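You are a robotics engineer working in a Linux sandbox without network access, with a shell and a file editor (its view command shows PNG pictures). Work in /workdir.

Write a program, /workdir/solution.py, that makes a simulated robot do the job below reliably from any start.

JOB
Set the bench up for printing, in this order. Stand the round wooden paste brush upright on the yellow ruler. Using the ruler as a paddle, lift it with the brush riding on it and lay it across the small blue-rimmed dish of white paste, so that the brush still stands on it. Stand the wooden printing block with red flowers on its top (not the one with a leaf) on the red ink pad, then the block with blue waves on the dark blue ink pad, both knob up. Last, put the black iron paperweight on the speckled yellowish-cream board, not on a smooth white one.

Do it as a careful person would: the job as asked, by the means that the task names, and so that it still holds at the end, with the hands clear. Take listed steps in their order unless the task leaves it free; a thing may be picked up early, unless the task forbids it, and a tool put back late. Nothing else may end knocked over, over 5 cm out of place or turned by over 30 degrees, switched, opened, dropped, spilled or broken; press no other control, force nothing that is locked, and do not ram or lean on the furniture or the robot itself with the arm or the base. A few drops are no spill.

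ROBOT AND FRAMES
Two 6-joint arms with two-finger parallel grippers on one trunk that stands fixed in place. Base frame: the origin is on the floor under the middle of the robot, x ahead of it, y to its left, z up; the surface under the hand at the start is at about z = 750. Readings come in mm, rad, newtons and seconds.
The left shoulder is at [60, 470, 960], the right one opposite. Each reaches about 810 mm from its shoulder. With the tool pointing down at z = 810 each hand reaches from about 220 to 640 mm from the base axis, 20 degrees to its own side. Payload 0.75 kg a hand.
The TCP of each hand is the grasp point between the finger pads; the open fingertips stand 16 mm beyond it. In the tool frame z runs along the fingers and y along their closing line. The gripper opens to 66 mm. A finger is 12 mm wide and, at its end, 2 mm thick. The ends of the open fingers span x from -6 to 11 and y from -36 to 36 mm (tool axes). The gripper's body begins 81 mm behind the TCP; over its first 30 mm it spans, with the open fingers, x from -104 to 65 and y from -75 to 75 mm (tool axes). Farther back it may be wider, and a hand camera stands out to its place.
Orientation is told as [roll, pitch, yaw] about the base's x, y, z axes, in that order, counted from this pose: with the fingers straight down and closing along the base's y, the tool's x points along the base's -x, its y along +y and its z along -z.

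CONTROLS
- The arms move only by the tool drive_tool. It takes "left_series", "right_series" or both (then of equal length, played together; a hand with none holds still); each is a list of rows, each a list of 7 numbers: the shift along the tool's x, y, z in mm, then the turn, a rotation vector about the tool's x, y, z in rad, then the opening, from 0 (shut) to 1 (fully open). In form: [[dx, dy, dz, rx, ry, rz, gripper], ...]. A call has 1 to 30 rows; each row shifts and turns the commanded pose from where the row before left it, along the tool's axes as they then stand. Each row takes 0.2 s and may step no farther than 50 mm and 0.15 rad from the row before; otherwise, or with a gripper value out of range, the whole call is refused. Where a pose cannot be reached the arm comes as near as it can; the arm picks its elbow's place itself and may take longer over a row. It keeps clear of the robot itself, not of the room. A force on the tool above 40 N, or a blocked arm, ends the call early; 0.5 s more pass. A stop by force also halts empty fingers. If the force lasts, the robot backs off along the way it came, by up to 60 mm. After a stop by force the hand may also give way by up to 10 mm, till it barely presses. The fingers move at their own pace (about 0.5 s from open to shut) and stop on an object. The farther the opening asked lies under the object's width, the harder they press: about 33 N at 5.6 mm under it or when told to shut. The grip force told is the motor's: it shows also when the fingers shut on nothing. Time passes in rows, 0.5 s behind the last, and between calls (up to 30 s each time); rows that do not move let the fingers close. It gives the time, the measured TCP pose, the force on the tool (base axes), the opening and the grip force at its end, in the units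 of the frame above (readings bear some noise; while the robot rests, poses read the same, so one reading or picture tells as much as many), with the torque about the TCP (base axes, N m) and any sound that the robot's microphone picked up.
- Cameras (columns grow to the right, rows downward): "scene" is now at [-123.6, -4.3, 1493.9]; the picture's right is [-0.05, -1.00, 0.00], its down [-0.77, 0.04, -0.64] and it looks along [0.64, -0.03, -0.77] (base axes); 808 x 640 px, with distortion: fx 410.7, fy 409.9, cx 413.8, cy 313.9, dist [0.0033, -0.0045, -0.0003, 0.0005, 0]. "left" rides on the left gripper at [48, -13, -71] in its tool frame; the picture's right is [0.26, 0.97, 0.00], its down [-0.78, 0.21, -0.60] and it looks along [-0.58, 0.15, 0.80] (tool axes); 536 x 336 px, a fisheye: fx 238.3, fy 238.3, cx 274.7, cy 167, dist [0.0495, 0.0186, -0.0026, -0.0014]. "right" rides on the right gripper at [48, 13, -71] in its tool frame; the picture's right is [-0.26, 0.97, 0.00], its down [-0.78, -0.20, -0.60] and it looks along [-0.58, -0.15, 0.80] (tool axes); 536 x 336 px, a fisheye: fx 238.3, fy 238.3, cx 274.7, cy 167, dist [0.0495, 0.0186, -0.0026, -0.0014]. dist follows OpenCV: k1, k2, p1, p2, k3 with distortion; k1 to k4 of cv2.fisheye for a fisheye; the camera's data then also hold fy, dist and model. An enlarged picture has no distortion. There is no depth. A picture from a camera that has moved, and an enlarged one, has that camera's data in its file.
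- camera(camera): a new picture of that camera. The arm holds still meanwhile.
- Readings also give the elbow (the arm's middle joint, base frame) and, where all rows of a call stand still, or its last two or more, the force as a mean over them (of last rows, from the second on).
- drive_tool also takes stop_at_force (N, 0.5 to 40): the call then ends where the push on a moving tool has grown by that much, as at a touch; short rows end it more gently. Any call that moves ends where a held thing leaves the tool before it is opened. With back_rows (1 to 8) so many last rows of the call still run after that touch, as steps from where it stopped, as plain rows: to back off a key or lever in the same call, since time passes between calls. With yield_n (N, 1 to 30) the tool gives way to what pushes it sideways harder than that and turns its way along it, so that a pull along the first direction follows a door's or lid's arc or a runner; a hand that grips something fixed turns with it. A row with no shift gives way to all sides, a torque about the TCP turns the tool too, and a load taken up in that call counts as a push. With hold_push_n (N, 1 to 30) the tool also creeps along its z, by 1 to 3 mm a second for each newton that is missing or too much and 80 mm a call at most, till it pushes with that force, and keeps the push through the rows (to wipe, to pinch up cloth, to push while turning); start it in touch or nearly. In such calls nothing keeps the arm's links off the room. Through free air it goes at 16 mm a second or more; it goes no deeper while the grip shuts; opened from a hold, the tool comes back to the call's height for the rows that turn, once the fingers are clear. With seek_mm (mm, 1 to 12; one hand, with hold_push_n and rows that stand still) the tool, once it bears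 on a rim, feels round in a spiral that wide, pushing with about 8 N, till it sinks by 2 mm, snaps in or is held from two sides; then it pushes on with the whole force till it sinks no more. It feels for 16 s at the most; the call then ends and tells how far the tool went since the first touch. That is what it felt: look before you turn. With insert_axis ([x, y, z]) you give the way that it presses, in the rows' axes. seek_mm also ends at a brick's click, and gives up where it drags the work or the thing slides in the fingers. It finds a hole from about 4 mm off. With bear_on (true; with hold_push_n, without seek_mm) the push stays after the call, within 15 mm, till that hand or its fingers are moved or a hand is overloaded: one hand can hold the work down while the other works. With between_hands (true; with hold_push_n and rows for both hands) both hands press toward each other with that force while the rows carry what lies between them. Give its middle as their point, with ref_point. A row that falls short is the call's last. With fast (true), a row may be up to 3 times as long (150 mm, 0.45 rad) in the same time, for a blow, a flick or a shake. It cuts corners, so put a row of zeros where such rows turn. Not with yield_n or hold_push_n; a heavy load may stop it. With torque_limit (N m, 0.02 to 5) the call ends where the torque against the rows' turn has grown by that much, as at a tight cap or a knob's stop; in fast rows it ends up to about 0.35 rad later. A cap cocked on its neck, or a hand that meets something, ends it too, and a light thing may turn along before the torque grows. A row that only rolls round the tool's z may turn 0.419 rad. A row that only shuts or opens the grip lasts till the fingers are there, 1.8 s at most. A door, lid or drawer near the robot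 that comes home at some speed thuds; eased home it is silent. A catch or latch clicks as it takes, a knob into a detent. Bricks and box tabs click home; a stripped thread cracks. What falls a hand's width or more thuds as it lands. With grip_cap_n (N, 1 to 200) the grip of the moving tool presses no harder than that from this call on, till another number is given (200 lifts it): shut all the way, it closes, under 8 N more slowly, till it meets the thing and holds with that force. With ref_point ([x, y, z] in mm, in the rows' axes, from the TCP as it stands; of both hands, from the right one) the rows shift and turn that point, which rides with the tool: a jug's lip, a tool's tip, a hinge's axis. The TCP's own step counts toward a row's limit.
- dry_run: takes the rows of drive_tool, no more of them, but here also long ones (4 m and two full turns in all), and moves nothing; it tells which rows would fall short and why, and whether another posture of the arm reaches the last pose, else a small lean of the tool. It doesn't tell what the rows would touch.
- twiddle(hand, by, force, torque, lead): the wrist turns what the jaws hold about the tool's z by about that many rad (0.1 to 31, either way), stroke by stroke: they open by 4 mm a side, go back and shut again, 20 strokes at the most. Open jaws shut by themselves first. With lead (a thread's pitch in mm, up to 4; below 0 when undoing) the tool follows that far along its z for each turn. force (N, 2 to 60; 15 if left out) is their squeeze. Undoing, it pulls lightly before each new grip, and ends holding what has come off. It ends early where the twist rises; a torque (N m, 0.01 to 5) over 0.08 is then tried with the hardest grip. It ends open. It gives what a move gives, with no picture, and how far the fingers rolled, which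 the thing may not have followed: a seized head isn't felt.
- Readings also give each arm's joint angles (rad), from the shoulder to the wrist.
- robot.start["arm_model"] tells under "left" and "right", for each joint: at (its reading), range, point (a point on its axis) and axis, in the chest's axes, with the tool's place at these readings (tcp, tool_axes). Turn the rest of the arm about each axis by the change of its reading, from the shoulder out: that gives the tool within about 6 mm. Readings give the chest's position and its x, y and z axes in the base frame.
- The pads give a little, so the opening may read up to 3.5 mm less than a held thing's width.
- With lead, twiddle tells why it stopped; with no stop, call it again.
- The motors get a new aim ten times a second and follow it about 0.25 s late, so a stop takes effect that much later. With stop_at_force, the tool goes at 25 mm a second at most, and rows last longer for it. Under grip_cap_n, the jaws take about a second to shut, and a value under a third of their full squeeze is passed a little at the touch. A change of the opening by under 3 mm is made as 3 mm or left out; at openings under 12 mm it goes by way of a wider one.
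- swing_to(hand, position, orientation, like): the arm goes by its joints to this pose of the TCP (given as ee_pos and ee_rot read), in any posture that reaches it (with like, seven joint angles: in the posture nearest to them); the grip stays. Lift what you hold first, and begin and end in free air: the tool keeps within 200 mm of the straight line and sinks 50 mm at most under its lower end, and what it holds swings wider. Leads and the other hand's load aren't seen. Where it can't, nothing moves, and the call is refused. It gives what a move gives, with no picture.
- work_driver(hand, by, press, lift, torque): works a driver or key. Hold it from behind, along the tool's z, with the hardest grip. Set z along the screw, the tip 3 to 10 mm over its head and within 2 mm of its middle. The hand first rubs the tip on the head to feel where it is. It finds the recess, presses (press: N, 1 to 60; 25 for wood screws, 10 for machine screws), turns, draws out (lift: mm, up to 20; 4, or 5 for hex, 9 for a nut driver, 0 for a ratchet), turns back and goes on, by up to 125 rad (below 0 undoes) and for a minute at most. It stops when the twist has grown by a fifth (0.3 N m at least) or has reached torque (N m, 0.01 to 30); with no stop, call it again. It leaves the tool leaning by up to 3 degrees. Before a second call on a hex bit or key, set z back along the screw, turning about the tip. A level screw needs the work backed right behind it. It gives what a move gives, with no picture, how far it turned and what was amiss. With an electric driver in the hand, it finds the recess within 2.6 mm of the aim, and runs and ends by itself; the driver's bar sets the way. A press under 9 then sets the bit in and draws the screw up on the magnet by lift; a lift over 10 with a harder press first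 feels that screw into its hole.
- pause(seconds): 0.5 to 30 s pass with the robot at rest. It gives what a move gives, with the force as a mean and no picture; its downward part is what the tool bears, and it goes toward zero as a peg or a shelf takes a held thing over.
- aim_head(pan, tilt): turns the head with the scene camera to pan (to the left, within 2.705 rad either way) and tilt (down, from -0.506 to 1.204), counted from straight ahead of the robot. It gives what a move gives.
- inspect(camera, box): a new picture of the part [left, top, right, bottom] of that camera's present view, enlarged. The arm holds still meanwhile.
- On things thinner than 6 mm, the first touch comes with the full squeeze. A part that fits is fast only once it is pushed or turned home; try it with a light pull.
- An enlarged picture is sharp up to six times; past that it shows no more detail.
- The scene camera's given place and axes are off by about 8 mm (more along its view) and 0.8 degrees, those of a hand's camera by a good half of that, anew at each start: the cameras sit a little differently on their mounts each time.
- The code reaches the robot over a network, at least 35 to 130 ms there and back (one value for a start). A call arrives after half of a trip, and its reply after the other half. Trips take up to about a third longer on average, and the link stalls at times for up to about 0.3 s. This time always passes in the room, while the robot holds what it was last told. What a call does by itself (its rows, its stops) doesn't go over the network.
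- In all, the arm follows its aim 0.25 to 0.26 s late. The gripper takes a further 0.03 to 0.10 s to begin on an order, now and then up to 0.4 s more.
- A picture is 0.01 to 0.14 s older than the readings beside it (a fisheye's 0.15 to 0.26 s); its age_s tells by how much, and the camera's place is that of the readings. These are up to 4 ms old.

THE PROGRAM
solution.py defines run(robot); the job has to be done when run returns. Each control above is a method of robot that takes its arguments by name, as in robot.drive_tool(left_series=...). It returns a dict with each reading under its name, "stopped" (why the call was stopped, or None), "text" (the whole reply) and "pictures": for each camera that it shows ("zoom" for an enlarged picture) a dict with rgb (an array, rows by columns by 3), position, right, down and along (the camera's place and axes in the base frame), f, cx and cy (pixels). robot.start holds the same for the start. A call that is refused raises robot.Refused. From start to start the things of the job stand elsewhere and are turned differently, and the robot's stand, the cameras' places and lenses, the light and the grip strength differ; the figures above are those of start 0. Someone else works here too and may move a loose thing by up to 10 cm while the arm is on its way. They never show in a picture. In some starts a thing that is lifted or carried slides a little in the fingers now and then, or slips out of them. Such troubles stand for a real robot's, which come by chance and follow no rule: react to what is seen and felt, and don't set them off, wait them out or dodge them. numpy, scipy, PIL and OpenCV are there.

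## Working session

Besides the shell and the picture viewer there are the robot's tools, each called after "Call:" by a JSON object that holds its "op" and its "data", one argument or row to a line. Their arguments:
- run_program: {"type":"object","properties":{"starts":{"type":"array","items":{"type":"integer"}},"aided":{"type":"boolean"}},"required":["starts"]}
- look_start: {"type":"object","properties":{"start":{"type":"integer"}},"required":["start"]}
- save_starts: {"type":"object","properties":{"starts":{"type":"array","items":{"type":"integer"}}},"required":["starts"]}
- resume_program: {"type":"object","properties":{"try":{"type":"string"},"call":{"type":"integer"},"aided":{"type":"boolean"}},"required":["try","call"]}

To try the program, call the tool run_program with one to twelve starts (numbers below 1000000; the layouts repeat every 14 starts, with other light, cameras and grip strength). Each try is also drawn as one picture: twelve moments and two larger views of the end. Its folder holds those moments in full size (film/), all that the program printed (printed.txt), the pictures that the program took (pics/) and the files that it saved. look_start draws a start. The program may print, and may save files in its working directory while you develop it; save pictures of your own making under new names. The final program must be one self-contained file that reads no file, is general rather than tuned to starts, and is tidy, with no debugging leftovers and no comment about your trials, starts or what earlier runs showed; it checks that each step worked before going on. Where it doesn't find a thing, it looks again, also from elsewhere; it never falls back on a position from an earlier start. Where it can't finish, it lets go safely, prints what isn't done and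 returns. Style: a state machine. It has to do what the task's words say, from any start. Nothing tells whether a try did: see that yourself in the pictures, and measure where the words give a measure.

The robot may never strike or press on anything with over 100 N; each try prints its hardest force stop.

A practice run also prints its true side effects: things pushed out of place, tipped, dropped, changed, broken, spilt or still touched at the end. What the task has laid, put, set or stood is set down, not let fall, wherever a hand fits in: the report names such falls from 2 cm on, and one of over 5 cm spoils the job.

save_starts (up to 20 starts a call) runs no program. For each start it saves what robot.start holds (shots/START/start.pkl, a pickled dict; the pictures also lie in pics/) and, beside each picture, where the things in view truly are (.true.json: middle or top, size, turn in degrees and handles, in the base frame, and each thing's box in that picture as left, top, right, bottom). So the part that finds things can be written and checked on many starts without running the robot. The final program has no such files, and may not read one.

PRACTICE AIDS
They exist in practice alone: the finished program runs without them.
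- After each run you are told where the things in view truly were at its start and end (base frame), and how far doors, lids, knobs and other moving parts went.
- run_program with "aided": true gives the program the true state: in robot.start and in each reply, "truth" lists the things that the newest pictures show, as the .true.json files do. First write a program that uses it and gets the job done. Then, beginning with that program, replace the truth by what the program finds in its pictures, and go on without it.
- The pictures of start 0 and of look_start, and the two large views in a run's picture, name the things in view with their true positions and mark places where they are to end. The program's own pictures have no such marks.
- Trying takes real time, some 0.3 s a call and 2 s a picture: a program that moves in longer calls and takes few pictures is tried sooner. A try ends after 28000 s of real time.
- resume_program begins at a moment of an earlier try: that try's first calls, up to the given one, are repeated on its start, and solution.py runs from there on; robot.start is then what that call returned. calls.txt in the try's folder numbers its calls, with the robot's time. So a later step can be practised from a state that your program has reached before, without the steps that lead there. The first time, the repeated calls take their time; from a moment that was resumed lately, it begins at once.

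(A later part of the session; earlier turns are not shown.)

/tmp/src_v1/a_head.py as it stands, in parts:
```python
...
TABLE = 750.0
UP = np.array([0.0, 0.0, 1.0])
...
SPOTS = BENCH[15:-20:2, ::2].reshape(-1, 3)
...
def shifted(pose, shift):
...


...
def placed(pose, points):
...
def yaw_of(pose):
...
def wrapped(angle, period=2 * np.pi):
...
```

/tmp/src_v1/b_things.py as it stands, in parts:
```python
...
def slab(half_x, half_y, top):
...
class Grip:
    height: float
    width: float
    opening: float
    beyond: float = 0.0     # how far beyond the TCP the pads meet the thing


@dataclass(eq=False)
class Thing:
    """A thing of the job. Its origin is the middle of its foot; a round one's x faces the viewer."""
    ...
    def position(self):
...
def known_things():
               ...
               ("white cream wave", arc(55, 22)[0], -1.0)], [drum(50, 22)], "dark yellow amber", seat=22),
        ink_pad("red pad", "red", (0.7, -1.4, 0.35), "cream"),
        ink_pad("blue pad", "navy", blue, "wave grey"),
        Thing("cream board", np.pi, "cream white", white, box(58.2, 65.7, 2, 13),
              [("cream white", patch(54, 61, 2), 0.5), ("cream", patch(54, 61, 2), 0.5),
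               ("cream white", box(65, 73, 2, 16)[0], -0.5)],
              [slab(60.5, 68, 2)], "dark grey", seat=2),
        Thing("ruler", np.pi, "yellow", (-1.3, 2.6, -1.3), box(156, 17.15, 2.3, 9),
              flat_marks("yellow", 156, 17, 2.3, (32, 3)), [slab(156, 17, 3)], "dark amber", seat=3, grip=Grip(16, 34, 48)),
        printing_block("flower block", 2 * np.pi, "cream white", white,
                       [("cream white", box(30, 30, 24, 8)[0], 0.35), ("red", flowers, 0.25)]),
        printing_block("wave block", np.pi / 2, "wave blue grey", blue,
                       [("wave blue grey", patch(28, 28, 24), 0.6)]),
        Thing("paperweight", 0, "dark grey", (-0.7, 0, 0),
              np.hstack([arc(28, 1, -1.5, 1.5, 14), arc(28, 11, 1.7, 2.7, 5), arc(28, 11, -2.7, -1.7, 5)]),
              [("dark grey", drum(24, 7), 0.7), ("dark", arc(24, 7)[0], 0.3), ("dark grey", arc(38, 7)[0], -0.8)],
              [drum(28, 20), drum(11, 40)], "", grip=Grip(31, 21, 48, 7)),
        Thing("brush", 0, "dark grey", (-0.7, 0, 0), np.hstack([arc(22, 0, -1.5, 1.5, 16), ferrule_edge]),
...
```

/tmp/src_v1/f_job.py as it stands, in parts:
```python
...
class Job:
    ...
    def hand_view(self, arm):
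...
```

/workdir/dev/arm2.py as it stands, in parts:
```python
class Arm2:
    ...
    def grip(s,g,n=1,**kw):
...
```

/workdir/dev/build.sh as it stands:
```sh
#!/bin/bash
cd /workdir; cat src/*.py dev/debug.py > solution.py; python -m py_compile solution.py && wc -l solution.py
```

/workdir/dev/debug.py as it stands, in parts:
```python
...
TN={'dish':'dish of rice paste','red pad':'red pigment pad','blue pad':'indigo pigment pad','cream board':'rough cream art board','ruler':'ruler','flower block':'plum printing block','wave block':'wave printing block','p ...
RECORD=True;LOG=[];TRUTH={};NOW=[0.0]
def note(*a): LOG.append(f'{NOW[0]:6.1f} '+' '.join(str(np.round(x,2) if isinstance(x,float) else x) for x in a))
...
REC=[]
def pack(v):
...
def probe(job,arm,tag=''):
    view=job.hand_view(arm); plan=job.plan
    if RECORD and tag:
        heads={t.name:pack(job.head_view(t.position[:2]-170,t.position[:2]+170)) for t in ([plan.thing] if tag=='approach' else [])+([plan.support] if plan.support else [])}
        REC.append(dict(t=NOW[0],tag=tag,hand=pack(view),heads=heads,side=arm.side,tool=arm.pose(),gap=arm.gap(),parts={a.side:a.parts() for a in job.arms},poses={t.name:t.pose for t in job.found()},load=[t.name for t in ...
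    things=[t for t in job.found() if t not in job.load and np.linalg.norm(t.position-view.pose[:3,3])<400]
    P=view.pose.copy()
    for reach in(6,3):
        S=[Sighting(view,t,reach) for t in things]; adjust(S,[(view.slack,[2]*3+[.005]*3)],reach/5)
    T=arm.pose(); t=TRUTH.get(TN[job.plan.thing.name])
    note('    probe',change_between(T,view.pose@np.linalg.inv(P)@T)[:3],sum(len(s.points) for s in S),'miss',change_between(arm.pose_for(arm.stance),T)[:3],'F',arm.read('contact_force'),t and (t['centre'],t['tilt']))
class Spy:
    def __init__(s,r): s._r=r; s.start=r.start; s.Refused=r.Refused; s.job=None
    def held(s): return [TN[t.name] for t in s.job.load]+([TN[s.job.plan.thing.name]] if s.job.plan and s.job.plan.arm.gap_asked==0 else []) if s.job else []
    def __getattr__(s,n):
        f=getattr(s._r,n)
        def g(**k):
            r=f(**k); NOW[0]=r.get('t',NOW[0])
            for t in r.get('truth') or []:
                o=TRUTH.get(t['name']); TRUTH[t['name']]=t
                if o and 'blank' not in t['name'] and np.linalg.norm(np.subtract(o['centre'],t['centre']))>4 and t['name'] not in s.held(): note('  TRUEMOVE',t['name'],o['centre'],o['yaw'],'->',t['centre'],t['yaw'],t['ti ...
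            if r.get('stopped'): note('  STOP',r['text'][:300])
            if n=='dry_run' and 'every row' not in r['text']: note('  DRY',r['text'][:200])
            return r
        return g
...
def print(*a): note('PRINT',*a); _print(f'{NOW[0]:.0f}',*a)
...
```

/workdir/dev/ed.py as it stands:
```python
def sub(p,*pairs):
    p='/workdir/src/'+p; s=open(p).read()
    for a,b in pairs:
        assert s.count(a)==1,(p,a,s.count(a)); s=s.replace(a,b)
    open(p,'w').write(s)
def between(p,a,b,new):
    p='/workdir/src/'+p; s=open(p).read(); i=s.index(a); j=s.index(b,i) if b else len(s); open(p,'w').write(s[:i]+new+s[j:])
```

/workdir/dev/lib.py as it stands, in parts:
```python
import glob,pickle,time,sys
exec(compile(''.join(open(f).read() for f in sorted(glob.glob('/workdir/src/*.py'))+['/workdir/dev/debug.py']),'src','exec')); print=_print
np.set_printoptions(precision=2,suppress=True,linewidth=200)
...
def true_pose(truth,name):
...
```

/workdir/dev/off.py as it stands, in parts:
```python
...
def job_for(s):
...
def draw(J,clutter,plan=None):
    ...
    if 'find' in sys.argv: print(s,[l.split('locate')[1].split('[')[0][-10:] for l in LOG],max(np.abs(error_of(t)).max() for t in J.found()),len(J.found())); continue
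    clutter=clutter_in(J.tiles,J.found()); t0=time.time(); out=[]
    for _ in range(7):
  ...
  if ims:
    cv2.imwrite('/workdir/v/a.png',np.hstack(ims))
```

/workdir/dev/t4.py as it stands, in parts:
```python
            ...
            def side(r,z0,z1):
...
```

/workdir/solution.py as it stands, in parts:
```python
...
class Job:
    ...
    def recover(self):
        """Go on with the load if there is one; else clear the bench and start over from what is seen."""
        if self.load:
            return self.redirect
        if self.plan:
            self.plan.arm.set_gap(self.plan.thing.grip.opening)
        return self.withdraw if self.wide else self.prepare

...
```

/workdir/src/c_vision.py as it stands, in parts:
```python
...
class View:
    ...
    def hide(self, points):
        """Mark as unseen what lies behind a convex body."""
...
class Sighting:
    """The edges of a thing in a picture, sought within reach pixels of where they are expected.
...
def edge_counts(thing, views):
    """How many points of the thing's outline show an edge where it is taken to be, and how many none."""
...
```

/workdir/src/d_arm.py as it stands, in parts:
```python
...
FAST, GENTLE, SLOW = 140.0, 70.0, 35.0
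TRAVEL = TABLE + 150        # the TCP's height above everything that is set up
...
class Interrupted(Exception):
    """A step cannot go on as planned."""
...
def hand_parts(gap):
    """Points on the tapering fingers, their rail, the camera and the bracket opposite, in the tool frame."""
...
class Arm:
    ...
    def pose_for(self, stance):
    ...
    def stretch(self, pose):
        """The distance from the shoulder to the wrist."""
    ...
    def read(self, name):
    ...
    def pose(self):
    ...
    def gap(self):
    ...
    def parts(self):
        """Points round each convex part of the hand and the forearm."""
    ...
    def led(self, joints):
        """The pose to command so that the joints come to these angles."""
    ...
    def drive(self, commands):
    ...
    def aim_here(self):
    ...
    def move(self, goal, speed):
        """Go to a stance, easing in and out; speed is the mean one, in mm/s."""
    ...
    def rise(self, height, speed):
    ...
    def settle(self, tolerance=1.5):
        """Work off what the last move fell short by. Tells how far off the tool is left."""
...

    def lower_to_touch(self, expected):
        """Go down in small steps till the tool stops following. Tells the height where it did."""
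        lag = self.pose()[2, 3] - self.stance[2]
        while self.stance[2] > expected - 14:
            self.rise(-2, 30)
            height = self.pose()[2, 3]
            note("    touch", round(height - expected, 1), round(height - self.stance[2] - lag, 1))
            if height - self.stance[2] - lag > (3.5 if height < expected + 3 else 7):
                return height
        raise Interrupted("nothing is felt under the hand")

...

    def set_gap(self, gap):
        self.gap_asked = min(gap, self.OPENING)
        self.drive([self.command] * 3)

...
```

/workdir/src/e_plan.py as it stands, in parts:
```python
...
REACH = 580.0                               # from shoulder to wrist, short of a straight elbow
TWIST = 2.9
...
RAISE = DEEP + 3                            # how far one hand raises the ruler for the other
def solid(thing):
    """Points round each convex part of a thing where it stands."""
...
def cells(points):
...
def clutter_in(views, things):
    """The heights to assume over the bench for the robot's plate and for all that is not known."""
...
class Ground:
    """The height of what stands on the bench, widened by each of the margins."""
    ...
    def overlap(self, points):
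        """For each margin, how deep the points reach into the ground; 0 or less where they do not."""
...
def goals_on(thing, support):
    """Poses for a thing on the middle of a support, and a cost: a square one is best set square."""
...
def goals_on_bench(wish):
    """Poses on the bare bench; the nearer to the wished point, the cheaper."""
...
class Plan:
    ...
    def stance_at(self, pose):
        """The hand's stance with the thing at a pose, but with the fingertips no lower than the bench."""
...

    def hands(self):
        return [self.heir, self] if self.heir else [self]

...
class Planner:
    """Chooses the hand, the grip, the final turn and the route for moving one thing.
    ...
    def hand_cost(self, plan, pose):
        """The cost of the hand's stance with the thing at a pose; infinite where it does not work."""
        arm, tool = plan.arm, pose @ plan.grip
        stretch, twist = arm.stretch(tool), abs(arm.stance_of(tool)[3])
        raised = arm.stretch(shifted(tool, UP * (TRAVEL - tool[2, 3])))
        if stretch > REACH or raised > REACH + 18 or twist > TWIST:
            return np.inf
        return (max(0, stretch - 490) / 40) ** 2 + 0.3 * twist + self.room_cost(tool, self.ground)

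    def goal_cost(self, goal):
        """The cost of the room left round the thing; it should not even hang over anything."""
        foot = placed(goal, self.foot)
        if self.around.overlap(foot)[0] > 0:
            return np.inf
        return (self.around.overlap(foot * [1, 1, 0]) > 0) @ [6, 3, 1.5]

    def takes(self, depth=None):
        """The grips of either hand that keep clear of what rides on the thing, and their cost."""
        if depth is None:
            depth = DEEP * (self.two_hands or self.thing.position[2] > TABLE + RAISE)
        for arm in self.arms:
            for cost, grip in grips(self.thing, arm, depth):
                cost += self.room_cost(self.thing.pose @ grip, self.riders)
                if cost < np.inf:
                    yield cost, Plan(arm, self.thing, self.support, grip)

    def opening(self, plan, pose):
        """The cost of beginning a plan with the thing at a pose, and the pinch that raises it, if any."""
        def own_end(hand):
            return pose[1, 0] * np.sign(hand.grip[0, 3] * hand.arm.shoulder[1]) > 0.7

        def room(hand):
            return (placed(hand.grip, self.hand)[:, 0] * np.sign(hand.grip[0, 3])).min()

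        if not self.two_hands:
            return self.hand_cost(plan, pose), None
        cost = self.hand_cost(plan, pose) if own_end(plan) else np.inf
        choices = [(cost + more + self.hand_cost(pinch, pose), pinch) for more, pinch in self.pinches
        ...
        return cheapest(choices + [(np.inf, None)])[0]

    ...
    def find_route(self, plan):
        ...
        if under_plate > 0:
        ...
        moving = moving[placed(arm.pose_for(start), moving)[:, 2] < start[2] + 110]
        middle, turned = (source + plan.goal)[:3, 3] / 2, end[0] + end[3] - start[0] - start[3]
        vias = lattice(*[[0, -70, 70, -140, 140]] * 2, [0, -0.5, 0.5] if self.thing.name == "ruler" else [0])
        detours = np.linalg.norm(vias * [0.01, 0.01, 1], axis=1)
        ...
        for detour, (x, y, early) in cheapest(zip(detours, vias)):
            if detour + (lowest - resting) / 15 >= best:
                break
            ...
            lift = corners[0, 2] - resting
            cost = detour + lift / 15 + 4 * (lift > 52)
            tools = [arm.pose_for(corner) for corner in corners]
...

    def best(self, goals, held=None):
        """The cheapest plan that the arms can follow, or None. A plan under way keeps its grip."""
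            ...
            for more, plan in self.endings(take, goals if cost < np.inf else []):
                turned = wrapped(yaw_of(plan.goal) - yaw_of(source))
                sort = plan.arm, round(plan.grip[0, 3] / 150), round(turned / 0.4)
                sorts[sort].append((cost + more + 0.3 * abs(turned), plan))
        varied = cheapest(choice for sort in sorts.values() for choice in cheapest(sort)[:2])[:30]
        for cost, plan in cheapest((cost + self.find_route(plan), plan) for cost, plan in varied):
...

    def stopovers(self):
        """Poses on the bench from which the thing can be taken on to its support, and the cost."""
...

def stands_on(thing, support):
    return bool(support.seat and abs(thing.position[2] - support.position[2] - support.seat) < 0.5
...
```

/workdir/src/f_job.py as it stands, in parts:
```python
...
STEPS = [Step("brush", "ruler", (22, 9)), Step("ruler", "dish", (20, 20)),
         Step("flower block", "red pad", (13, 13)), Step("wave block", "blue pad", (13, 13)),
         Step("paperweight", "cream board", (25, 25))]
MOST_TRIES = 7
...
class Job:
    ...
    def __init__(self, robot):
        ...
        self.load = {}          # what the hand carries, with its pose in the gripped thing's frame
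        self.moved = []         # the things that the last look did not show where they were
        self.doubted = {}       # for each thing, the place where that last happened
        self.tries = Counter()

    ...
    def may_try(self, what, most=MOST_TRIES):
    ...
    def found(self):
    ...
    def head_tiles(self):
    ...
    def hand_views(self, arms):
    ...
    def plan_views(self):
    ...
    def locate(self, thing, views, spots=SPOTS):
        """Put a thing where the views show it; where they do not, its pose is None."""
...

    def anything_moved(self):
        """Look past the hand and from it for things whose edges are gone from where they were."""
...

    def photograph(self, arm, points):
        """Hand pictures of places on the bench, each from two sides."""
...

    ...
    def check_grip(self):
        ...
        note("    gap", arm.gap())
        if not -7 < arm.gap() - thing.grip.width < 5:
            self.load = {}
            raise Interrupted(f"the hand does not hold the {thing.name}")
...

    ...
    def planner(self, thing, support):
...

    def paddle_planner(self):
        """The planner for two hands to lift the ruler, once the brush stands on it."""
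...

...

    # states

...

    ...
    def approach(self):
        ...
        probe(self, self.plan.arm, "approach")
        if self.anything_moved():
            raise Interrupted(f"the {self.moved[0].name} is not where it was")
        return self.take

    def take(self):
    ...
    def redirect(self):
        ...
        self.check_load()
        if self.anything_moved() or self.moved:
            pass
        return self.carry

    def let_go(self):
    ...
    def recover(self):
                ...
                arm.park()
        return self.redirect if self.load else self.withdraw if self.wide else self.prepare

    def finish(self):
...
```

```bash
cd /workdir/dev; cat > /tmp/edit_v2c.py <<'E'
from ed import *
sub('b_things.py',
('''    beyond: float = 0.0     # how far beyond the TCP the pads meet the thing
''','''    beyond: float = 0.0     # how far beyond the TCP the pads meet the thing

    def holds(self, gap):
        return -7 < gap - self.width < 5
'''),
('''[slab(156, 17, 3)], "dark amber", seat=3, grip=Grip(16, 34, 48)),''','''[slab(156, 17, 3)], "dark amber",
              seat=3, grip=Grip(16, 34, 48)),'''),
)
between('d_arm.py','    def lower_to_touch','    def set_gap','''    def reach(self, stance):
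        self.move(stance, SLOW)
        if self.settle() > 5:
            raise Interrupted(f"the {self.side} hand does not get to its place")

    def lower_to_touch(self, expected):
        """Go down in small steps till the tool stops following, and then stop pressing."""
        lag = self.pose()[2, 3] - self.stance[2]
        while self.stance[2] > expected - 14:
            self.rise(-2, 30)
            height = self.pose()[2, 3]
            note("    touch", round(height - expected, 1), round(height - self.stance[2] - lag, 1))
            if height - self.stance[2] - lag > (3.5 if height < expected + 3 else 7):
                self.aim_here()
                self.drive([self.led(self.aim)] * 2)
                return
        raise Interrupted("nothing is felt under the hand")

''')
sub('f_job.py',
('''        self.moved = []         # the things that the last look did not show where they were
        self.doubted = {}       # for each thing, the place where that last happened
''','''        self.doubted = {}       # for each thing, the place from which it last seemed to be gone
'''),
('''        if not -7 < arm.gap() - thing.grip.width < 5:
''','''        if not thing.grip.holds(arm.gap()):
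'''),
('''        if self.anything_moved():
            raise Interrupted(f"the {self.moved[0].name} is not where it was")
''','''        for thing in self.moved_things():
            self.doubted[thing] = thing.position
            raise Interrupted(f"the {thing.name} is not where it was")
'''),
('''        if self.anything_moved():
            return self.redirect
        if plan.thing is self.ruler and plan.support:
''','''        if self.moved_things():
            return self.redirect
        if plan.thing is self.ruler and plan.goal[2, 3] > TABLE + RAISE:
'''),
('''        if self.anything_moved() or self.moved:
            pass
        return self.carry
''','''        moved, views = self.moved_things(), self.head_tiles() + self.plan_views()
        for thing in moved:
            self.doubted[thing] = thing.position
            self.locate(thing, views, SPOTS[np.linalg.norm((SPOTS - thing.position)[:, :2], axis=1) < 150])
        new = None
        if plan.support and plan.support.pose is not None:
            new = self.planner(plan.thing, plan.support).best(goals_on(plan.thing, plan.support), plan)
        back = [(0, self.taken_from), *goals_on_bench(self.taken_from[:3, 3])]
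        new = new or self.planner(plan.thing, None).best(back, plan)
        self.plan = new or plan
        return self.carry if new else self.let_go
'''),
('''        return self.redirect if self.load else self.withdraw if self.wide else self.prepare
''','''        if self.load:
            return self.let_go if self.plan.heir else self.redirect
        return self.withdraw if self.wide else self.prepare
'''),
)
between('f_job.py','    def anything_moved','    def photograph','''    def moved_things(self):
        """Look past the hand and from it for the things whose edges are gone from where they were."""
        views, moved = self.head_tiles() + self.plan_views(), []
        for thing in sorted(reversed(self.found()), key=lambda thing: thing not in self.load):
            found_again = np.linalg.norm(thing.position - self.doubted.get(thing, 0)) < 3
            sharp, blank = (0, 0) if thing in self.load or found_again else edge_counts(thing, views)
            note("      e", thing.name, sharp, blank)
            if blank > max(3, sharp):
                note("    moved", thing.name, sharp, blank)
                moved.insert(0, thing)
            for view, part in itertools.product(views, solid(thing)):
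                view.hide(part)
        return moved

''')
between('f_job.py','    def paddle_planner','    # states','''    def plan_paddle(self):
        """Two hands lift the ruler with the brush on it; where they cannot, it first goes elsewhere."""
        brush, ruler = self.brush, self.ruler
        if self.dish.pose is None:
            return None
        if not stands_on(brush, ruler):
            brush = replace(brush, pose=shifted(ruler.pose, UP * ruler.seat))
        things = [brush if thing is self.brush else thing for thing in self.found()]
        paddle = Planner(self.arms, things, self.clutter, ruler, self.dish, two_hands=True)
        plan = None if raised(ruler.pose) else paddle.best(goals_on(ruler, self.dish))
        if not plan and self.may_try("stopover", 3):
            plan = self.planner(ruler, None).best(paddle.stopovers())
        return plan

    def plan_step(self, thing, support):
        """The move that does a step, or else one that makes it possible."""
        if thing is self.brush:
            plan = self.plan_paddle()
            if plan and not plan.heir:
                return plan
            if raised(support.pose):        # the brush has to ride, so the ruler goes back to the bench
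                return self.planner(support, None).best(goals_on_bench(support.position))
        if thing is self.ruler and not raised(thing.pose) and self.tries["ruler"] < MOST_TRIES - 1:
            plan = self.plan_paddle()
            if plan:
                return plan
        direct = self.planner(thing, support)
        return direct.best(goals_on(thing, support)) or self.planner(thing, None).best(direct.stopovers())

''')
sub('f_job.py',('plan.goal[2, 3] > TABLE + RAISE','raised(plan.goal)'))
sub('e_plan.py',
('(self.two_hands or self.thing.position[2] > TABLE + RAISE)','(self.two_hands or raised(self.thing.pose))'),
('''        raised = arm.stretch(shifted(tool, UP * (TRAVEL - tool[2, 3])))
        if stretch > REACH or raised > REACH + 18 or twist > TWIST:
''','''        above = arm.stretch(shifted(tool, UP * (TRAVEL - tool[2, 3])))
        if stretch > REACH or above > REACH + 18 or twist > TWIST:
'''),
('''def stands_on(thing, support):''','''def raised(pose):
    """Whether a thing at this pose leaves room for the fingertips below it."""
    return pose[2, 3] > TABLE + RAISE


def stands_on(thing, support):'''),
)
E
PYTHONPATH=. python3 /tmp/edit_v2c.py
python3 - <<'E'
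s=open('/workdir/dev/debug.py').read()
s=s.replace("view=job.hand_view(arm); plan=job.plan","view=job.hand_views([arm])[0]; plan=job.plan")
s=s.replace("class Spy:","""def describe(plan):
    out=[]
    for p in plan.hands():
        a,b=p.stance_at(p.thing.pose),p.stance_at(p.goal)
        out.append(f"{p.thing.name[:5]} {p.arm.side[0]} lean{a[4]:.2f} tw{a[3]:.1f},{b[3]:.1f} s{p.arm.stretch(p.arm.pose_for(a)):.0f},{p.arm.stretch(p.arm.pose_for(b)):.0f}"+(f" h{p.route[-1][2,3]-TABLE:.0f} n{len(p.route)}" if p.route else '')+(f" d{p.grip[0,3]:.0f}" if p.thing.name=='ruler' else '')+('' if p.support or p.heir else f" STOP{p.goal[:2,3].round()} {np.degrees(yaw_of(p.goal)):.0f}"))
    return ' + '.join(out)
def tracked(job,views):
    r=job.ruler; t=TRUTH.get('ruler'); g=np.linalg.inv(r.pose)@job.plan.arm.pose()
    if RECORD: REC.append(dict(t=NOW[0],tag='track',views=[pack(v) for v in views],labels=[cv2.imencode('.png',v.labels)[1].tobytes() for v in views],pose=r.pose,truth=dict(TRUTH),tool=job.plan.arm.pose(),grip=job.plan.grip))
    return f"z{r.position[2]+1.25:.1f} pitch{np.degrees(r.pose[2,0]*-np.sign(g[0,3])):.1f} roll{np.degrees(r.pose[2,1]):.1f} grip{g[:3,3].round(1)} n{[len(Sighting(v,r,3).points) for v in views]} true {t and (t['centre'][2],t['tilt'])}"
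class Spy:""")
s=s.replace("def held(s): return [TN[t.name] for t in s.job.load]+([TN[s.job.plan.thing.name]] if s.job.plan and s.job.plan.arm.gap_asked==0 else []) if s.job else []","def held(s): return [TN[t.name] for t in s.job.load]+([TN[s.job.plan.thing.name]] if s.job.plan and s.job.plan.arm.gap_asked==0 else []) if s.job else []")
open('/workdir/dev/debug.py','w').write(s)
s=open('/workdir/dev/off.py').read()
i=s.index("    clutter=clutter_in")
s=s[:i]+'''    J.clutter=clutter=clutter_in(J.tiles,J.found()); t0=time.time(); out=[]
    for _ in range(8):
        st=next((st for st in STEPS if not J.holds(st)),None)
        if st is None: break
        plan=J.plan_step(J.things[st.thing],J.things[st.support])
        if plan is None: out.append('NONE'); break
        out.append('c'+LOG[-1].split()[2]+' '+describe(plan)); plan=plan.heir or plan; t=plan.thing
        M=plan.goal@np.linalg.inv(t.pose)
        for o in [o for o in J.found() if o is t or stands_on(o,t)]: o.pose=M@o.pose
    print(s,s%14,round(time.time()-t0),' | '.join(o for o in out if 'ruler' in o or 'NONE' in o or 'all' in sys.argv))
'''
open('/workdir/dev/off.py','w').write(s)
E
python3 off.py
```

```text
15 1 9 c14.7 ruler l lean0.00 tw-0.5,-0.9 s437,468 h44 n2 d95 STOP[310.   0.] 75 | c12.6 ruler l lean0.00 tw2.2,2.4 s458,513 h46 n3 d110 + ruler r lean0.00 tw0.3,0.3 s426,426 d-110
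16 2 7 c19.8 ruler l lean0.00 tw2.1,2.6 s492,483 h56 n4 d-95 STOP[290. -50.] -90 | c19.6 ruler r lean0.00 tw-2.5,2.7 s386,548 h95 n3 d110 + ruler l lean0.00 tw-0.5,-0.5 s470,470 d-110
18 4 7 c16.9 ruler r lean0.00 tw1.2,-1.0 s363,505 h44 n3 d-134 + ruler l lean0.00 tw-0.3,-0.3 s542,542 d125
19 5 4 c19.7 ruler r lean0.00 tw-2.3,2.6 s305,492 h110 n2 d-125 + ruler l lean0.00 tw-0.5,-0.5 s564,564 d125
20 6 3 c17.3 ruler r lean0.00 tw-2.5,2.9 s384,503 h91 n3 d-110 + ruler l lean0.00 tw2.6,2.6 s509,509 d95
22 8 7 c20.4 ruler r lean0.00 tw-2.6,2.4 s335,490 h110 n2 d-95 + ruler l lean0.00 tw-0.6,-0.6 s520,520 d125
23 9 12 c7.3 ruler r lean0.00 tw0.8,0.6 s401,386 h20 n2 d110 STOP[290. -50.] -90 | c14.2 ruler l lean0.00 tw2.6,-2.2 s470,497 h110 n2 d-110 + ruler r lean0.00 tw0.6,0.6 s386,386 d110
24 10 9 c14.7 ruler r lean0.00 tw-2.5,-1.6 s416,566 h43 n3 d95 + ruler l lean0.00 tw2.6,2.6 s486,486 d-110
25 11 4 c14.3 ruler r lean0.00 tw-2.3,2.4 s394,498 h110 n2 d-110 + ruler l lean0.00 tw-0.5,-0.5 s511,511 d110
26 12 7 c14.3 ruler l lean0.00 tw2.7,2.4 s524,555 h46 n3 d110 + ruler r lean0.00 tw-2.5,-2.5 s331,331 d-95
27 13 14 c9.7 ruler l lean0.00 tw-0.9,-0.6 s476,440 h38 n4 d-95 STOP[290.   0.] -90 | c10.8 ruler l lean0.00 tw-0.6,0.6 s400,376 h47 n3 d-143 + ruler r lean0.00 tw0.6,0.6 s427,427 d110
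```

```bash
cd /workdir/dev; cat > /tmp/e.py <<'E'
from ed import *
sub('e_plan.py',
('''                turned = wrapped(yaw_of(plan.goal) - yaw_of(source))
                sort = plan.arm, round(plan.grip[0, 3] / 150), round(turned / 0.4)
                sorts[sort].append((cost + more + 0.3 * abs(turned), plan))
''','''                turned = plan.turned()
                sort = plan.arm, round(plan.grip[0, 3] / 150), round(turned / 0.4)
                sorts[sort].append((cost + more + 0.3 * abs(turned) * (1 + abs(turned)), plan))
'''),
('''    def hands(self):
''','''    def turned(self):
        """The angle by which the hand turns between the take and the set-down."""
        return (self.stance_at(self.goal) - self.stance_at(self.thing.pose)) @ [1, 0, 0, 1, 0]

    def hands(self):
'''),
('''        middle, turned = (source + plan.goal)[:3, 3] / 2, end[0] + end[3] - start[0] - start[3]
''','''        middle, turned = (source + plan.goal)[:3, 3] / 2, plan.turned()
'''))
E
PYTHONPATH=. python3 /tmp/e.py; python3 off.py
```

```text
15 1 12 c14.7 ruler l lean0.00 tw-0.5,-0.9 s437,468 h44 n2 d95 STOP[310.   0.] 75 | c12.5 ruler r lean0.00 tw0.3,-0.7 s412,525 h44 n3 d-125 + ruler l lean0.00 tw2.2,2.2 s458,458 d110
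16 2 9 c19.9 ruler l lean0.00 tw2.1,2.6 s492,483 h56 n4 d-95 STOP[290. -50.] -90 | c14.1 ruler r lean0.00 tw0.7,-0.7 s367,540 h46 n3 d134 + ruler l lean0.00 tw2.6,2.6 s470,470 d-110
18 4 10 c15.4 ruler r lean0.00 tw1.2,-0.3 s363,455 h44 n3 d-134 + ruler l lean0.00 tw-0.3,-0.3 s542,542 d125
19 5 5 c13.2 ruler r lean0.00 tw0.9,-0.6 s300,485 h45 n3 d-134 + ruler l lean0.00 tw-0.5,-0.5 s564,564 d125
20 6 4 c19.5 ruler r lean0.00 tw0.7,-0.3 s366,480 h62 n2 d-134 + ruler l lean0.00 tw2.6,2.6 s509,509 d95
22 8 8 c20.9 ruler l lean0.00 tw2.5,2.9 s520,538 h46 n3 d125 + ruler r lean0.00 tw0.5,0.5 s336,336 d-95 | NONE
23 9 14 c7.3 ruler r lean0.00 tw0.8,0.6 s401,386 h20 n2 d110 STOP[290. -50.] -90 | c8.6 ruler r lean0.00 tw0.7,-0.6 s367,486 h43 n2 d134 + ruler l lean0.00 tw2.6,2.6 s470,470 d-110
24 10 10 c13.7 ruler l lean0.00 tw-0.6,0.1 s466,480 h47 n3 d-134 + ruler r lean0.00 tw-2.5,-2.5 s416,416 d95
25 11 4 c10.1 ruler r lean0.00 tw0.9,-0.7 s379,480 h45 n3 d-134 + ruler l lean0.00 tw2.7,2.7 s511,511 d110
26 12 9 c14.3 ruler l lean0.00 tw2.7,2.4 s524,555 h46 n3 d110 + ruler r lean0.00 tw-2.5,-2.5 s331,331 d-95
27 13 16 c9.8 ruler l lean0.00 tw-0.9,-0.6 s476,440 h38 n4 d-95 STOP[290.   0.] -90 | c10.9 ruler l lean0.00 tw-0.6,-1.3 s400,440 h47 n3 d-143 + ruler r lean0.00 tw0.6,0.6 s427,427 d110
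```

```bash
cd /workdir/dev; cat > t14.py <<'E'
from off import *
ims=[]
for s in map(int,sys.argv[1:]):
    J,log=job_for(s); LOG.clear()
    for t in J.things.values(): t.pose=true_pose(log['truth'],t.name)
    J.clutter=clutter_in(J.tiles,J.found()); row=[]
    for _ in range(8):
        st=next((st for st in STEPS if not J.holds(st)),None)
        if st is None: break
        plan=J.plan_step(J.things[st.thing],J.things[st.support])
        if plan is None: row.append(draw(J,J.clutter)); print(s,'NONE',st); break
        P=plan.heir or plan; t=P.thing
        if t.name=='ruler':
            H=Ground(J.clutter,J.found()).heights[...,0]; im=cv2.applyColorMap(np.clip((H-TABLE)*2.5,0,255).astype(np.uint8),cv2.COLORMAP_VIRIDIS); im=cv2.resize(im,None,fx=2,fy=2,interpolation=0)
            for a,b in zip(P.route,P.route[1:]):
                for stn in np.linspace(P.stance_at(a),P.stance_at(b),4):
                    Q=P.arm.pose_for(stn); cv2.polylines(im,[cv2.convexHull(cells(placed(Q@np.linalg.inv(P.grip),t.parts[0]))[:,::-1]*2)],True,(255,255,255)); cv2.circle(im,tuple((cells(Q[:3,3])[::-1]*2).tolist()),2,(0,0,255),-1)
            for h in plan.hands():
                for part in hand_parts(48): cv2.polylines(im,[cv2.convexHull(cells(placed(t.pose@h.grip,part))[:,::-1]*2)],True,(0,128,255))
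            row.append(np.ascontiguousarray(im[::-1,::-1][:,60:-60]))
        M=P.goal@np.linalg.inv(t.pose)
        for o in [o for o in J.found() if o is t or stands_on(o,t)]: o.pose=M@o.pose
    ims.append(np.hstack((row+[row[0]*0])[:2])); cv2.putText(ims[-1],str(s),(3,14),0,.5,(0,255,0),1)
cv2.imwrite('/workdir/v/a.png',np.vstack(ims))
E
python3 t14.py 15 22 16
```

```text
22 NONE the wave block on the blue pad
```

View /workdir/v/a.png

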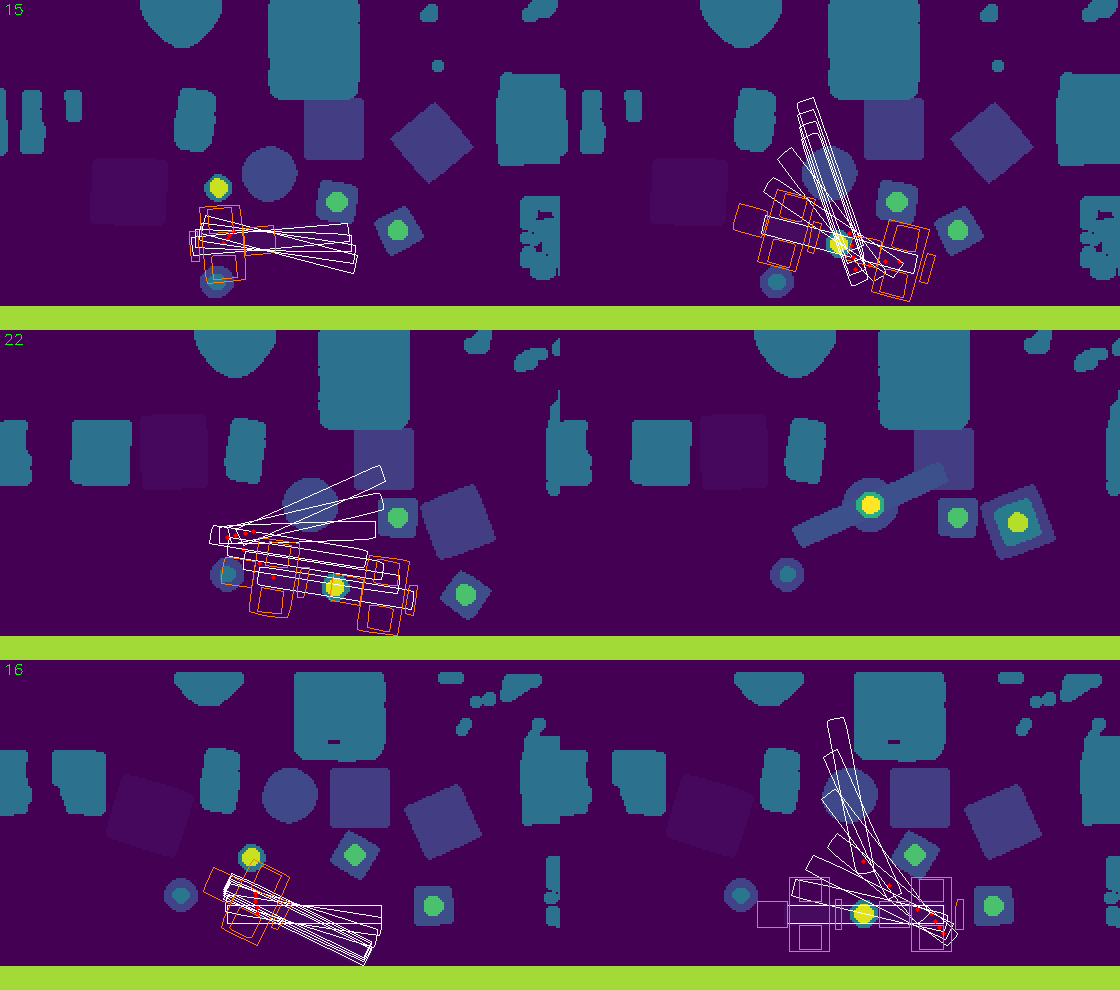

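```bash
cd /workdir/dev; cat > /tmp/e.py <<'E'
from ed import *
sub('e_plan.py',
('cost = self.hand_cost(plan, pose) if own_end(plan) else np.inf','cost = self.hand_cost(plan, shifted(pose, UP * RAISE)) if own_end(plan) else np.inf'),
('''        if self.around.overlap(foot)[0] > 0:
            return np.inf
        return (self.around.overlap(foot * [1, 1, 0]) > 0) @ [6, 3, 1.5]
''','''        if self.around.overlap(foot)[0] > 0:
            return np.inf
        return (self.around.overlap(foot * [1, 1, 0]) > 0) @ [20, 3, 1.5]
'''),
('(lowest - resting) / 15','(lowest - resting) / 10'),('lift / 15 + 4 * (lift > 52)','lift / 10 + 6 * (lift > 50)'))
E
PYTHONPATH=. python3 /tmp/e.py; python3 off.py all | sed 's/lean0.00 //g'
```

```text
15 1 16 c15.8 ruler l tw-0.5,-0.9 s437,468 h44 n2 d95 STOP[310.   0.] 75 | c3.0 brush l lean0.15 tw-0.0,0.1 s477,507 h18 n3 | c11.7 ruler r tw0.3,-0.7 s403,518 h44 n3 d-134 + ruler l tw2.2,2.2 s458,458 d110 | c3.6 flowe r tw-0.4,0.2 s364,486 h33 n2 | c4.4 wave  r lean0.60 tw-0.4,-0.1 s386,489 h33 n2 | c2.2 paper l tw1.2,0.3 s389,395 h17 n2
16 2 11 c22.7 ruler l tw2.1,2.6 s492,483 h56 n4 d-95 STOP[290. -50.] -90 | c2.5 brush l lean0.45 tw-0.0,0.3 s453,488 h18 n2 | c15.6 ruler r tw0.7,-0.7 s367,540 h46 n3 d134 + ruler l tw2.6,2.6 s470,470 d-110 | c3.7 flowe r tw-0.4,0.2 s299,443 h33 n2 | c4.4 wave  r lean0.30 tw-0.4,0.3 s420,502 h33 n2 | c1.8 paper l tw-0.0,-0.3 s384,477 h17 n2
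18 4 13 c5.7 brush r lean0.75 tw-0.0,-1.1 s529,397 h18 n3 | c15.1 ruler r tw1.2,-0.3 s359,446 h44 n3 d-143 + ruler l tw-0.3,-0.3 s557,557 d110 | c4.4 flowe r lean0.30 tw-0.4,0.2 s311,505 h33 n2 | c4.6 wave  r lean0.60 tw-0.4,-0.2 s356,504 h33 n2 | c2.6 paper l lean0.45 tw0.4,-0.0 s306,500 h17 n2
19 5 7 c2.6 brush r lean0.45 tw-0.0,0.2 s491,319 h18 n2 | c14.7 ruler r tw0.9,-0.6 s300,485 h45 n3 d-134 + ruler l tw-0.5,-0.5 s564,564 d125 | c3.6 flowe r tw-0.4,0.1 s237,391 h33 n2 | c3.8 wave  r lean0.15 tw-0.0,0.4 s398,494 h33 n2 | c2.3 paper l lean0.15 tw0.8,0.1 s401,486 h17 n2
20 6 5 c2.0 brush r tw-0.0,-0.1 s506,480 h18 n2 | c20.6 ruler r tw0.7,-0.3 s366,480 h62 n2 d-134 + ruler l tw2.6,2.6 s509,509 d95 | c3.5 flowe r tw-0.0,0.3 s261,477 h33 n2 | c4.1 wave  r lean0.30 tw-0.4,0.0 s349,491 h33 n2 | c2.1 paper l lean0.15 tw-0.0,-0.4 s501,470 h17 n2
22 8 13 c3.4 brush l lean0.60 tw-0.8,0.1 s393,513 h18 n2 | c15.6 ruler r tw0.6,-0.6 s295,441 h45 n3 d-143 + ruler l tw-0.6,-0.6 s532,532 d110 | c3.8 flowe r tw-0.0,-0.5 s235,377 h33 n2 | c3.8 wave  r lean0.30 tw-0.0,0.1 s375,491 h33 n2 | c2.3 paper l lean0.30 tw0.4,-0.0 s389,499 h17 n2
23 9 18 c8.0 ruler r tw0.8,0.6 s401,386 h20 n2 d110 STOP[290. -50.] -90 | c3.3 brush l lean0.45 tw-0.0,0.4 s367,490 h18 n3 | c10.0 ruler r tw0.7,-0.6 s367,486 h43 n2 d134 + ruler l tw2.6,2.6 s470,470 d-110 | c3.6 flowe r tw-0.0,-0.2 s285,488 h33 n2 | c4.8 wave  r lean0.60 tw-0.4,0.3 s389,496 h33 n2 | c2.0 paper l tw-0.0,-0.5 s365,508 h17 n2
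24 10 14 c3.3 brush l lean0.45 tw-0.0,0.1 s419,497 h18 n3 | c15.3 ruler l tw-0.6,0.1 s466,480 h47 n3 d-134 + ruler r tw-2.5,-2.5 s416,416 d95 | c4.0 flowe r tw0.4,-0.2 s315,448 h33 n2 | c3.8 wave  r lean0.15 tw-0.0,-0.2 s400,489 h33 n2 | c2.0 paper l tw0.8,0.1 s343,486 h17 n2
25 11 6 c2.9 brush l lean0.60 tw-0.4,0.1 s318,500 h18 n2 | c11.5 ruler r tw0.9,-0.7 s379,480 h45 n3 d-134 + ruler l tw2.7,2.7 s511,511 d110 | c4.6 flowe r tw-0.8,0.1 s238,482 h33 n3 | c3.9 wave  r lean0.30 tw-0.0,0.1 s290,491 h33 n2 | c2.0 paper l lean0.15 tw-0.0,-0.2 s334,491 h17 n2
26 12 13 c3.9 brush l lean0.60 tw-0.4,0.1 s433,514 h18 n3 | c13.7 ruler r tw-2.5,-2.4 s331,505 h41 n3 d-95 + ruler l tw-0.4,-0.4 s511,511 d125 | c4.0 flowe r tw-0.4,0.3 s288,434 h33 n2 | c4.9 wave  r lean0.45 tw-0.4,-0.3 s265,492 h40 n2 | c2.5 paper l lean0.30 tw-0.4,-0.1 s269,493 h17 n2
27 13 23 c10.0 ruler l tw-0.9,-0.6 s476,440 h38 n4 d-95 STOP[290.   0.] -90 | c4.1 brush l lean0.15 tw-0.4,-0.0 s406,497 h37 n2 | c9.5 ruler l tw2.6,1.9 s415,446 h46 n3 d-125 + ruler r tw0.6,0.6 s440,440 d95 | c4.0 flowe r tw-0.4,0.5 s278,506 h33 n2 | c4.4 wave  r lean0.45 tw-0.0,-0.4 s380,490 h33 n2 | c3.0 paper l lean0.15 tw-0.0,-0.2 s350,481 h17 n3
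```

```bash
cd /workdir; dev/build.sh
```

```text
1497 solution.py
```

Call:
{"op": "run_program", "data": {
  "starts": [0,1,9],
  "aided": true
}}

```text
start 0: the program ran to its end; ended at 727 s after 520 calls; force stops 0; side effects: none; picture: runs/013_start0/film.png
truly, at the start (base frame, mm): round paste brush middle [416.0, 229.0, 797.0], turned 147.0 degrees; ruler middle [320.0, -50.0, 751.0], turned -90.0 degrees; dish of rice paste middle [406.0, -27.0, 761.0], turned 89.0 degrees; plum printing block middle [275.0, -265.0, 786.0], turned 169.0 degrees; red pigment pad middle [536.0, -335.0, 759.0], turned 156.0 degrees; wave printing block middle [435.0, -198.0, 786.0], turned -100.0 degrees; indigo pigment pad middle [540.0, -160.0, 759.0], turned -90.0 degrees; iron paperweight middle [291.0, 166.0, 770.0], turned -134.0 degrees; rough cream art board middle [575.0, 253.0, 751.0], turned 90.0 degrees; sponge middle [550.0, 115.0, 766.0]; kitchen scale tare button middle [624.0, -175.0, 769.0], slid to -0.0 (shut 0.0, open 2.0); rinsing bowl middle [730.0, 130.0, 784.0], turned -90.0 degrees; blank art board middle [560.0, 410.0, 751.0], turned -92.0 degrees; kitchen scale middle [710.0, -120.0, 759.0], turned -90.0 degrees
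truly, at the end (base frame, mm): round paste brush middle [406.0, -27.0, 822.0], turned 133.0 degrees; ruler middle [407.0, -28.0, 773.0], turned -105.0 degrees; dish of rice paste middle [406.0, -27.0, 761.0], turned 89.0 degrees; plum printing block middle [536.0, -337.0, 804.0], turned 156.0 degrees; red pigment pad middle [536.0, -335.0, 759.0], turned 156.0 degrees; wave printing block middle [541.0, -158.0, 804.0], turned -90.0 degrees; indigo pigment pad middle [540.0, -160.0, 759.0], turned -90.0 degrees; iron paperweight middle [578.0, 252.0, 772.0], turned -119.0 degrees; rough cream art board middle [575.0, 253.0, 751.0], turned 90.0 degrees; pink cards in an open sleeve middle [320.0, -600.0, 751.0], turned -90.0 degrees; blue wave gift box lid middle [540.0, -590.0, 779.0], turned -88.0 degrees; blue wave gift box middle [540.0, -590.0, 770.0], turned -88.0 degrees; blank art board middle [560.0, 560.0, 751.0], turned -87.0 degrees; wave paper offcut middle [540.0, 675.0, 750.0], turned -6.0 degrees; blank art board middle [560.0, 410.0, 751.0], turned -92.0 degrees; cream pulp coaster middle [540.0, 770.0, 751.0], turned -85.0 degrees
truly, parts that move: kitchen scale tare button slides from 0 (shut) to 2 (open) mm: -0 at the start, -0 to -0 on the way, -0 at the end; sealer arm turns from -28 (shut) to 0 (open) degrees: -28 at the start, -28 to -28 on the way, -28 at the end; sealer timer dial turns from -60 (shut) to 60 (open) degrees: -60 at the start, -60 to -60 on the way, -60 at the end; right bench drawer slides from 0 (shut) to 360 (open) mm: 0 at the start, 0 to 0 on the way, 0 at the end; middle bench drawer slides from 0 (shut) to 360 (open) mm: 0 at the start, 0 to 0 on the way, 0 at the end
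324 In state approach: the flower block is not where it was
726 The bench is set up.

start 1: the program ran to its end; ended at 562 s after 412 calls; force stops 0; side effects: none; picture: runs/013_start1/film.png
truly, at the start (base frame, mm): round paste brush middle [422.0, 121.0, 797.0], turned 146.0 degrees; ruler middle [320.0, 18.0, 751.0], turned 95.0 degrees; dish of rice paste middle [450.0, 19.0, 761.0], turned -81.0 degrees; plum printing block middle [337.0, -239.0, 786.0], turned -152.0 degrees; red pigment pad middle [512.0, -306.0, 759.0], turned -140.0 degrees; wave printing block middle [394.0, -116.0, 786.0], turned -99.0 degrees; indigo pigment pad middle [540.0, -110.0, 759.0], turned -90.0 degrees; iron paperweight middle [234.0, 124.0, 770.0], turned -34.0 degrees; rough cream art board middle [415.0, 300.0, 751.0], turned 178.0 degrees; sponge middle [550.0, 165.0, 766.0]; kitchen scale tare button middle [624.0, -125.0, 769.0], slid to -0.0 (shut 0.0, open 2.0)
truly, at the end (base frame, mm): round paste brush middle [451.0, 18.0, 822.0], turned -109.0 degrees; ruler middle [450.0, 18.0, 773.0], turned -165.0 degrees; dish of rice paste middle [450.0, 19.0, 761.0], turned -81.0 degrees; plum printing block middle [510.0, -307.0, 804.0], turned -136.0 degrees; red pigment pad middle [512.0, -306.0, 759.0], turned -140.0 degrees; wave printing block middle [538.0, -111.0, 804.0], turned -91.0 degrees; indigo pigment pad middle [540.0, -110.0, 759.0], turned -90.0 degrees; iron paperweight middle [417.0, 301.0, 772.0], turned -37.0 degrees; rough cream art board middle [415.0, 300.0, 751.0], turned 178.0 degrees; pink cards in an open sleeve middle [320.0, -550.0, 751.0], turned -90.0 degrees; blue wave gift box lid middle [540.0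, -540.0, 779.0], turned -88.0 degrees; blue wave gift box middle [540.0, -540.0, 770.0], turned -88.0 degrees; blank art board middle [560.0, 460.0, 751.0], turned -92.0 degrees; blank art board middle [560.0, 610.0, 751.0], turned -87.0 degrees; wave paper offcut middle [540.0, 725.0, 750.0], turned -6.0 degrees; cream pulp coaster middle [540.0, 820.0, 751.0], turned -85.0 degrees
truly, parts that move: kitchen scale tare button slides from 0 (shut) to 2 (open) mm: -0 at the start, -0 to -0 on the way, -0 at the end; right bench drawer slides from 0 (shut) to 360 (open) mm: 0 at the start, 0 to 0 on the way, 0 at the end; sealer arm turns from -28 (shut) to 0 (open) degrees: -28 at the start, -28 to -28 on the way, -28 at the end; sealer timer dial turns from -60 (shut) to 60 (open) degrees: -60 at the start, -60 to -60 on the way, -60 at the end; middle bench drawer slides from 0 (shut) to 360 (open) mm: 0 at the start, 0 to 0 on the way, 0 at the end
561 The bench is set up.

start 9: the program ran to its end; ended at 539 s after 394 calls; force stops 0; side effects: none; picture: runs/013_start9/film.png
truly, at the start (base frame, mm): round paste brush middle [430.0, 211.0, 797.0], turned -34.0 degrees; ruler middle [267.0, -29.0, 751.0], turned -81.0 degrees; dish of rice paste middle [409.0, 18.0, 761.0], turned -179.0 degrees; plum printing block middle [301.0, -327.0, 786.0], turned -174.0 degrees; red pigment pad middle [505.0, -282.0, 759.0], turned -16.0 degrees; wave printing block middle [391.0, -109.0, 786.0], turned 58.0 degrees; indigo pigment pad middle [540.0, -110.0, 759.0], turned -90.0 degrees; iron paperweight middle [301.0, 198.0, 770.0], turned 4.0 degrees; rough cream art board middle [541.0, 309.0, 751.0], turned 94.0 degrees; kitchen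 scale tare button middle [624.0, -125.0, 769.0], slid to -0.0 (shut 0.0, open 2.0); sponge middle [550.0, 165.0, 766.0]
truly, at the end (base frame, mm): round paste brush middle [407.0, 22.0, 822.0], turned -89.0 degrees; ruler middle [409.0, 17.0, 773.0], turned -160.0 degrees; dish of rice paste middle [409.0, 18.0, 761.0], turned -179.0 degrees; plum printing block middle [503.0, -282.0, 804.0], turned 163.0 degrees; red pigment pad middle [505.0, -282.0, 759.0], turned -16.0 degrees; wave printing block middle [539.0, -112.0, 804.0], turned 89.0 degrees; indigo pigment pad middle [540.0, -110.0, 759.0], turned -90.0 degrees; iron paperweight middle [542.0, 312.0, 772.0], turned 9.0 degrees; rough cream art board middle [541.0, 309.0, 751.0], turned 94.0 degrees; pink cards in an open sleeve middle [320.0, -550.0, 751.0], turned -90.0 degrees; blue wave gift box lid middle [540.0, -540.0, 779.0], turned -88.0 degrees; blue wave gift box middle [540.0, -540.0, 770.0], turned -88.0 degrees; blank art board middle [560.0, 610.0, 751.0], turned -87.0 degrees; blank art board middle [560.0, 460.0, 751.0], turned -92.0 degrees; wave paper offcut middle [540.0, 725.0, 750.0], turned -6.0 degrees; cream pulp coaster middle [540.0, 820.0, 751.0], turned -85.0 degrees
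truly, parts that move: kitchen scale tare button slides from 0 (shut) to 2 (open) mm: -0 at the start, -0 to -0 on the way, -0 at the end; middle bench drawer slides from 0 (shut) to 360 (open) mm: 0 at the start, 0 to 0 on the way, 0 at the end; right bench drawer slides from 0 (shut) to 360 (open) mm: 0 at the start, 0 to 0 on the way, 0 at the end; sealer arm turns from -28 (shut) to 0 (open) degrees: -28 at the start, -28 to -28 on the way, -28 at the end; sealer timer dial turns from -60 (shut) to 60 (open) degrees: -60 at the start, -60 to -60 on the way, -60 at the end
180 In state approach: the ruler is not where it was
538 The bench is set up.
```

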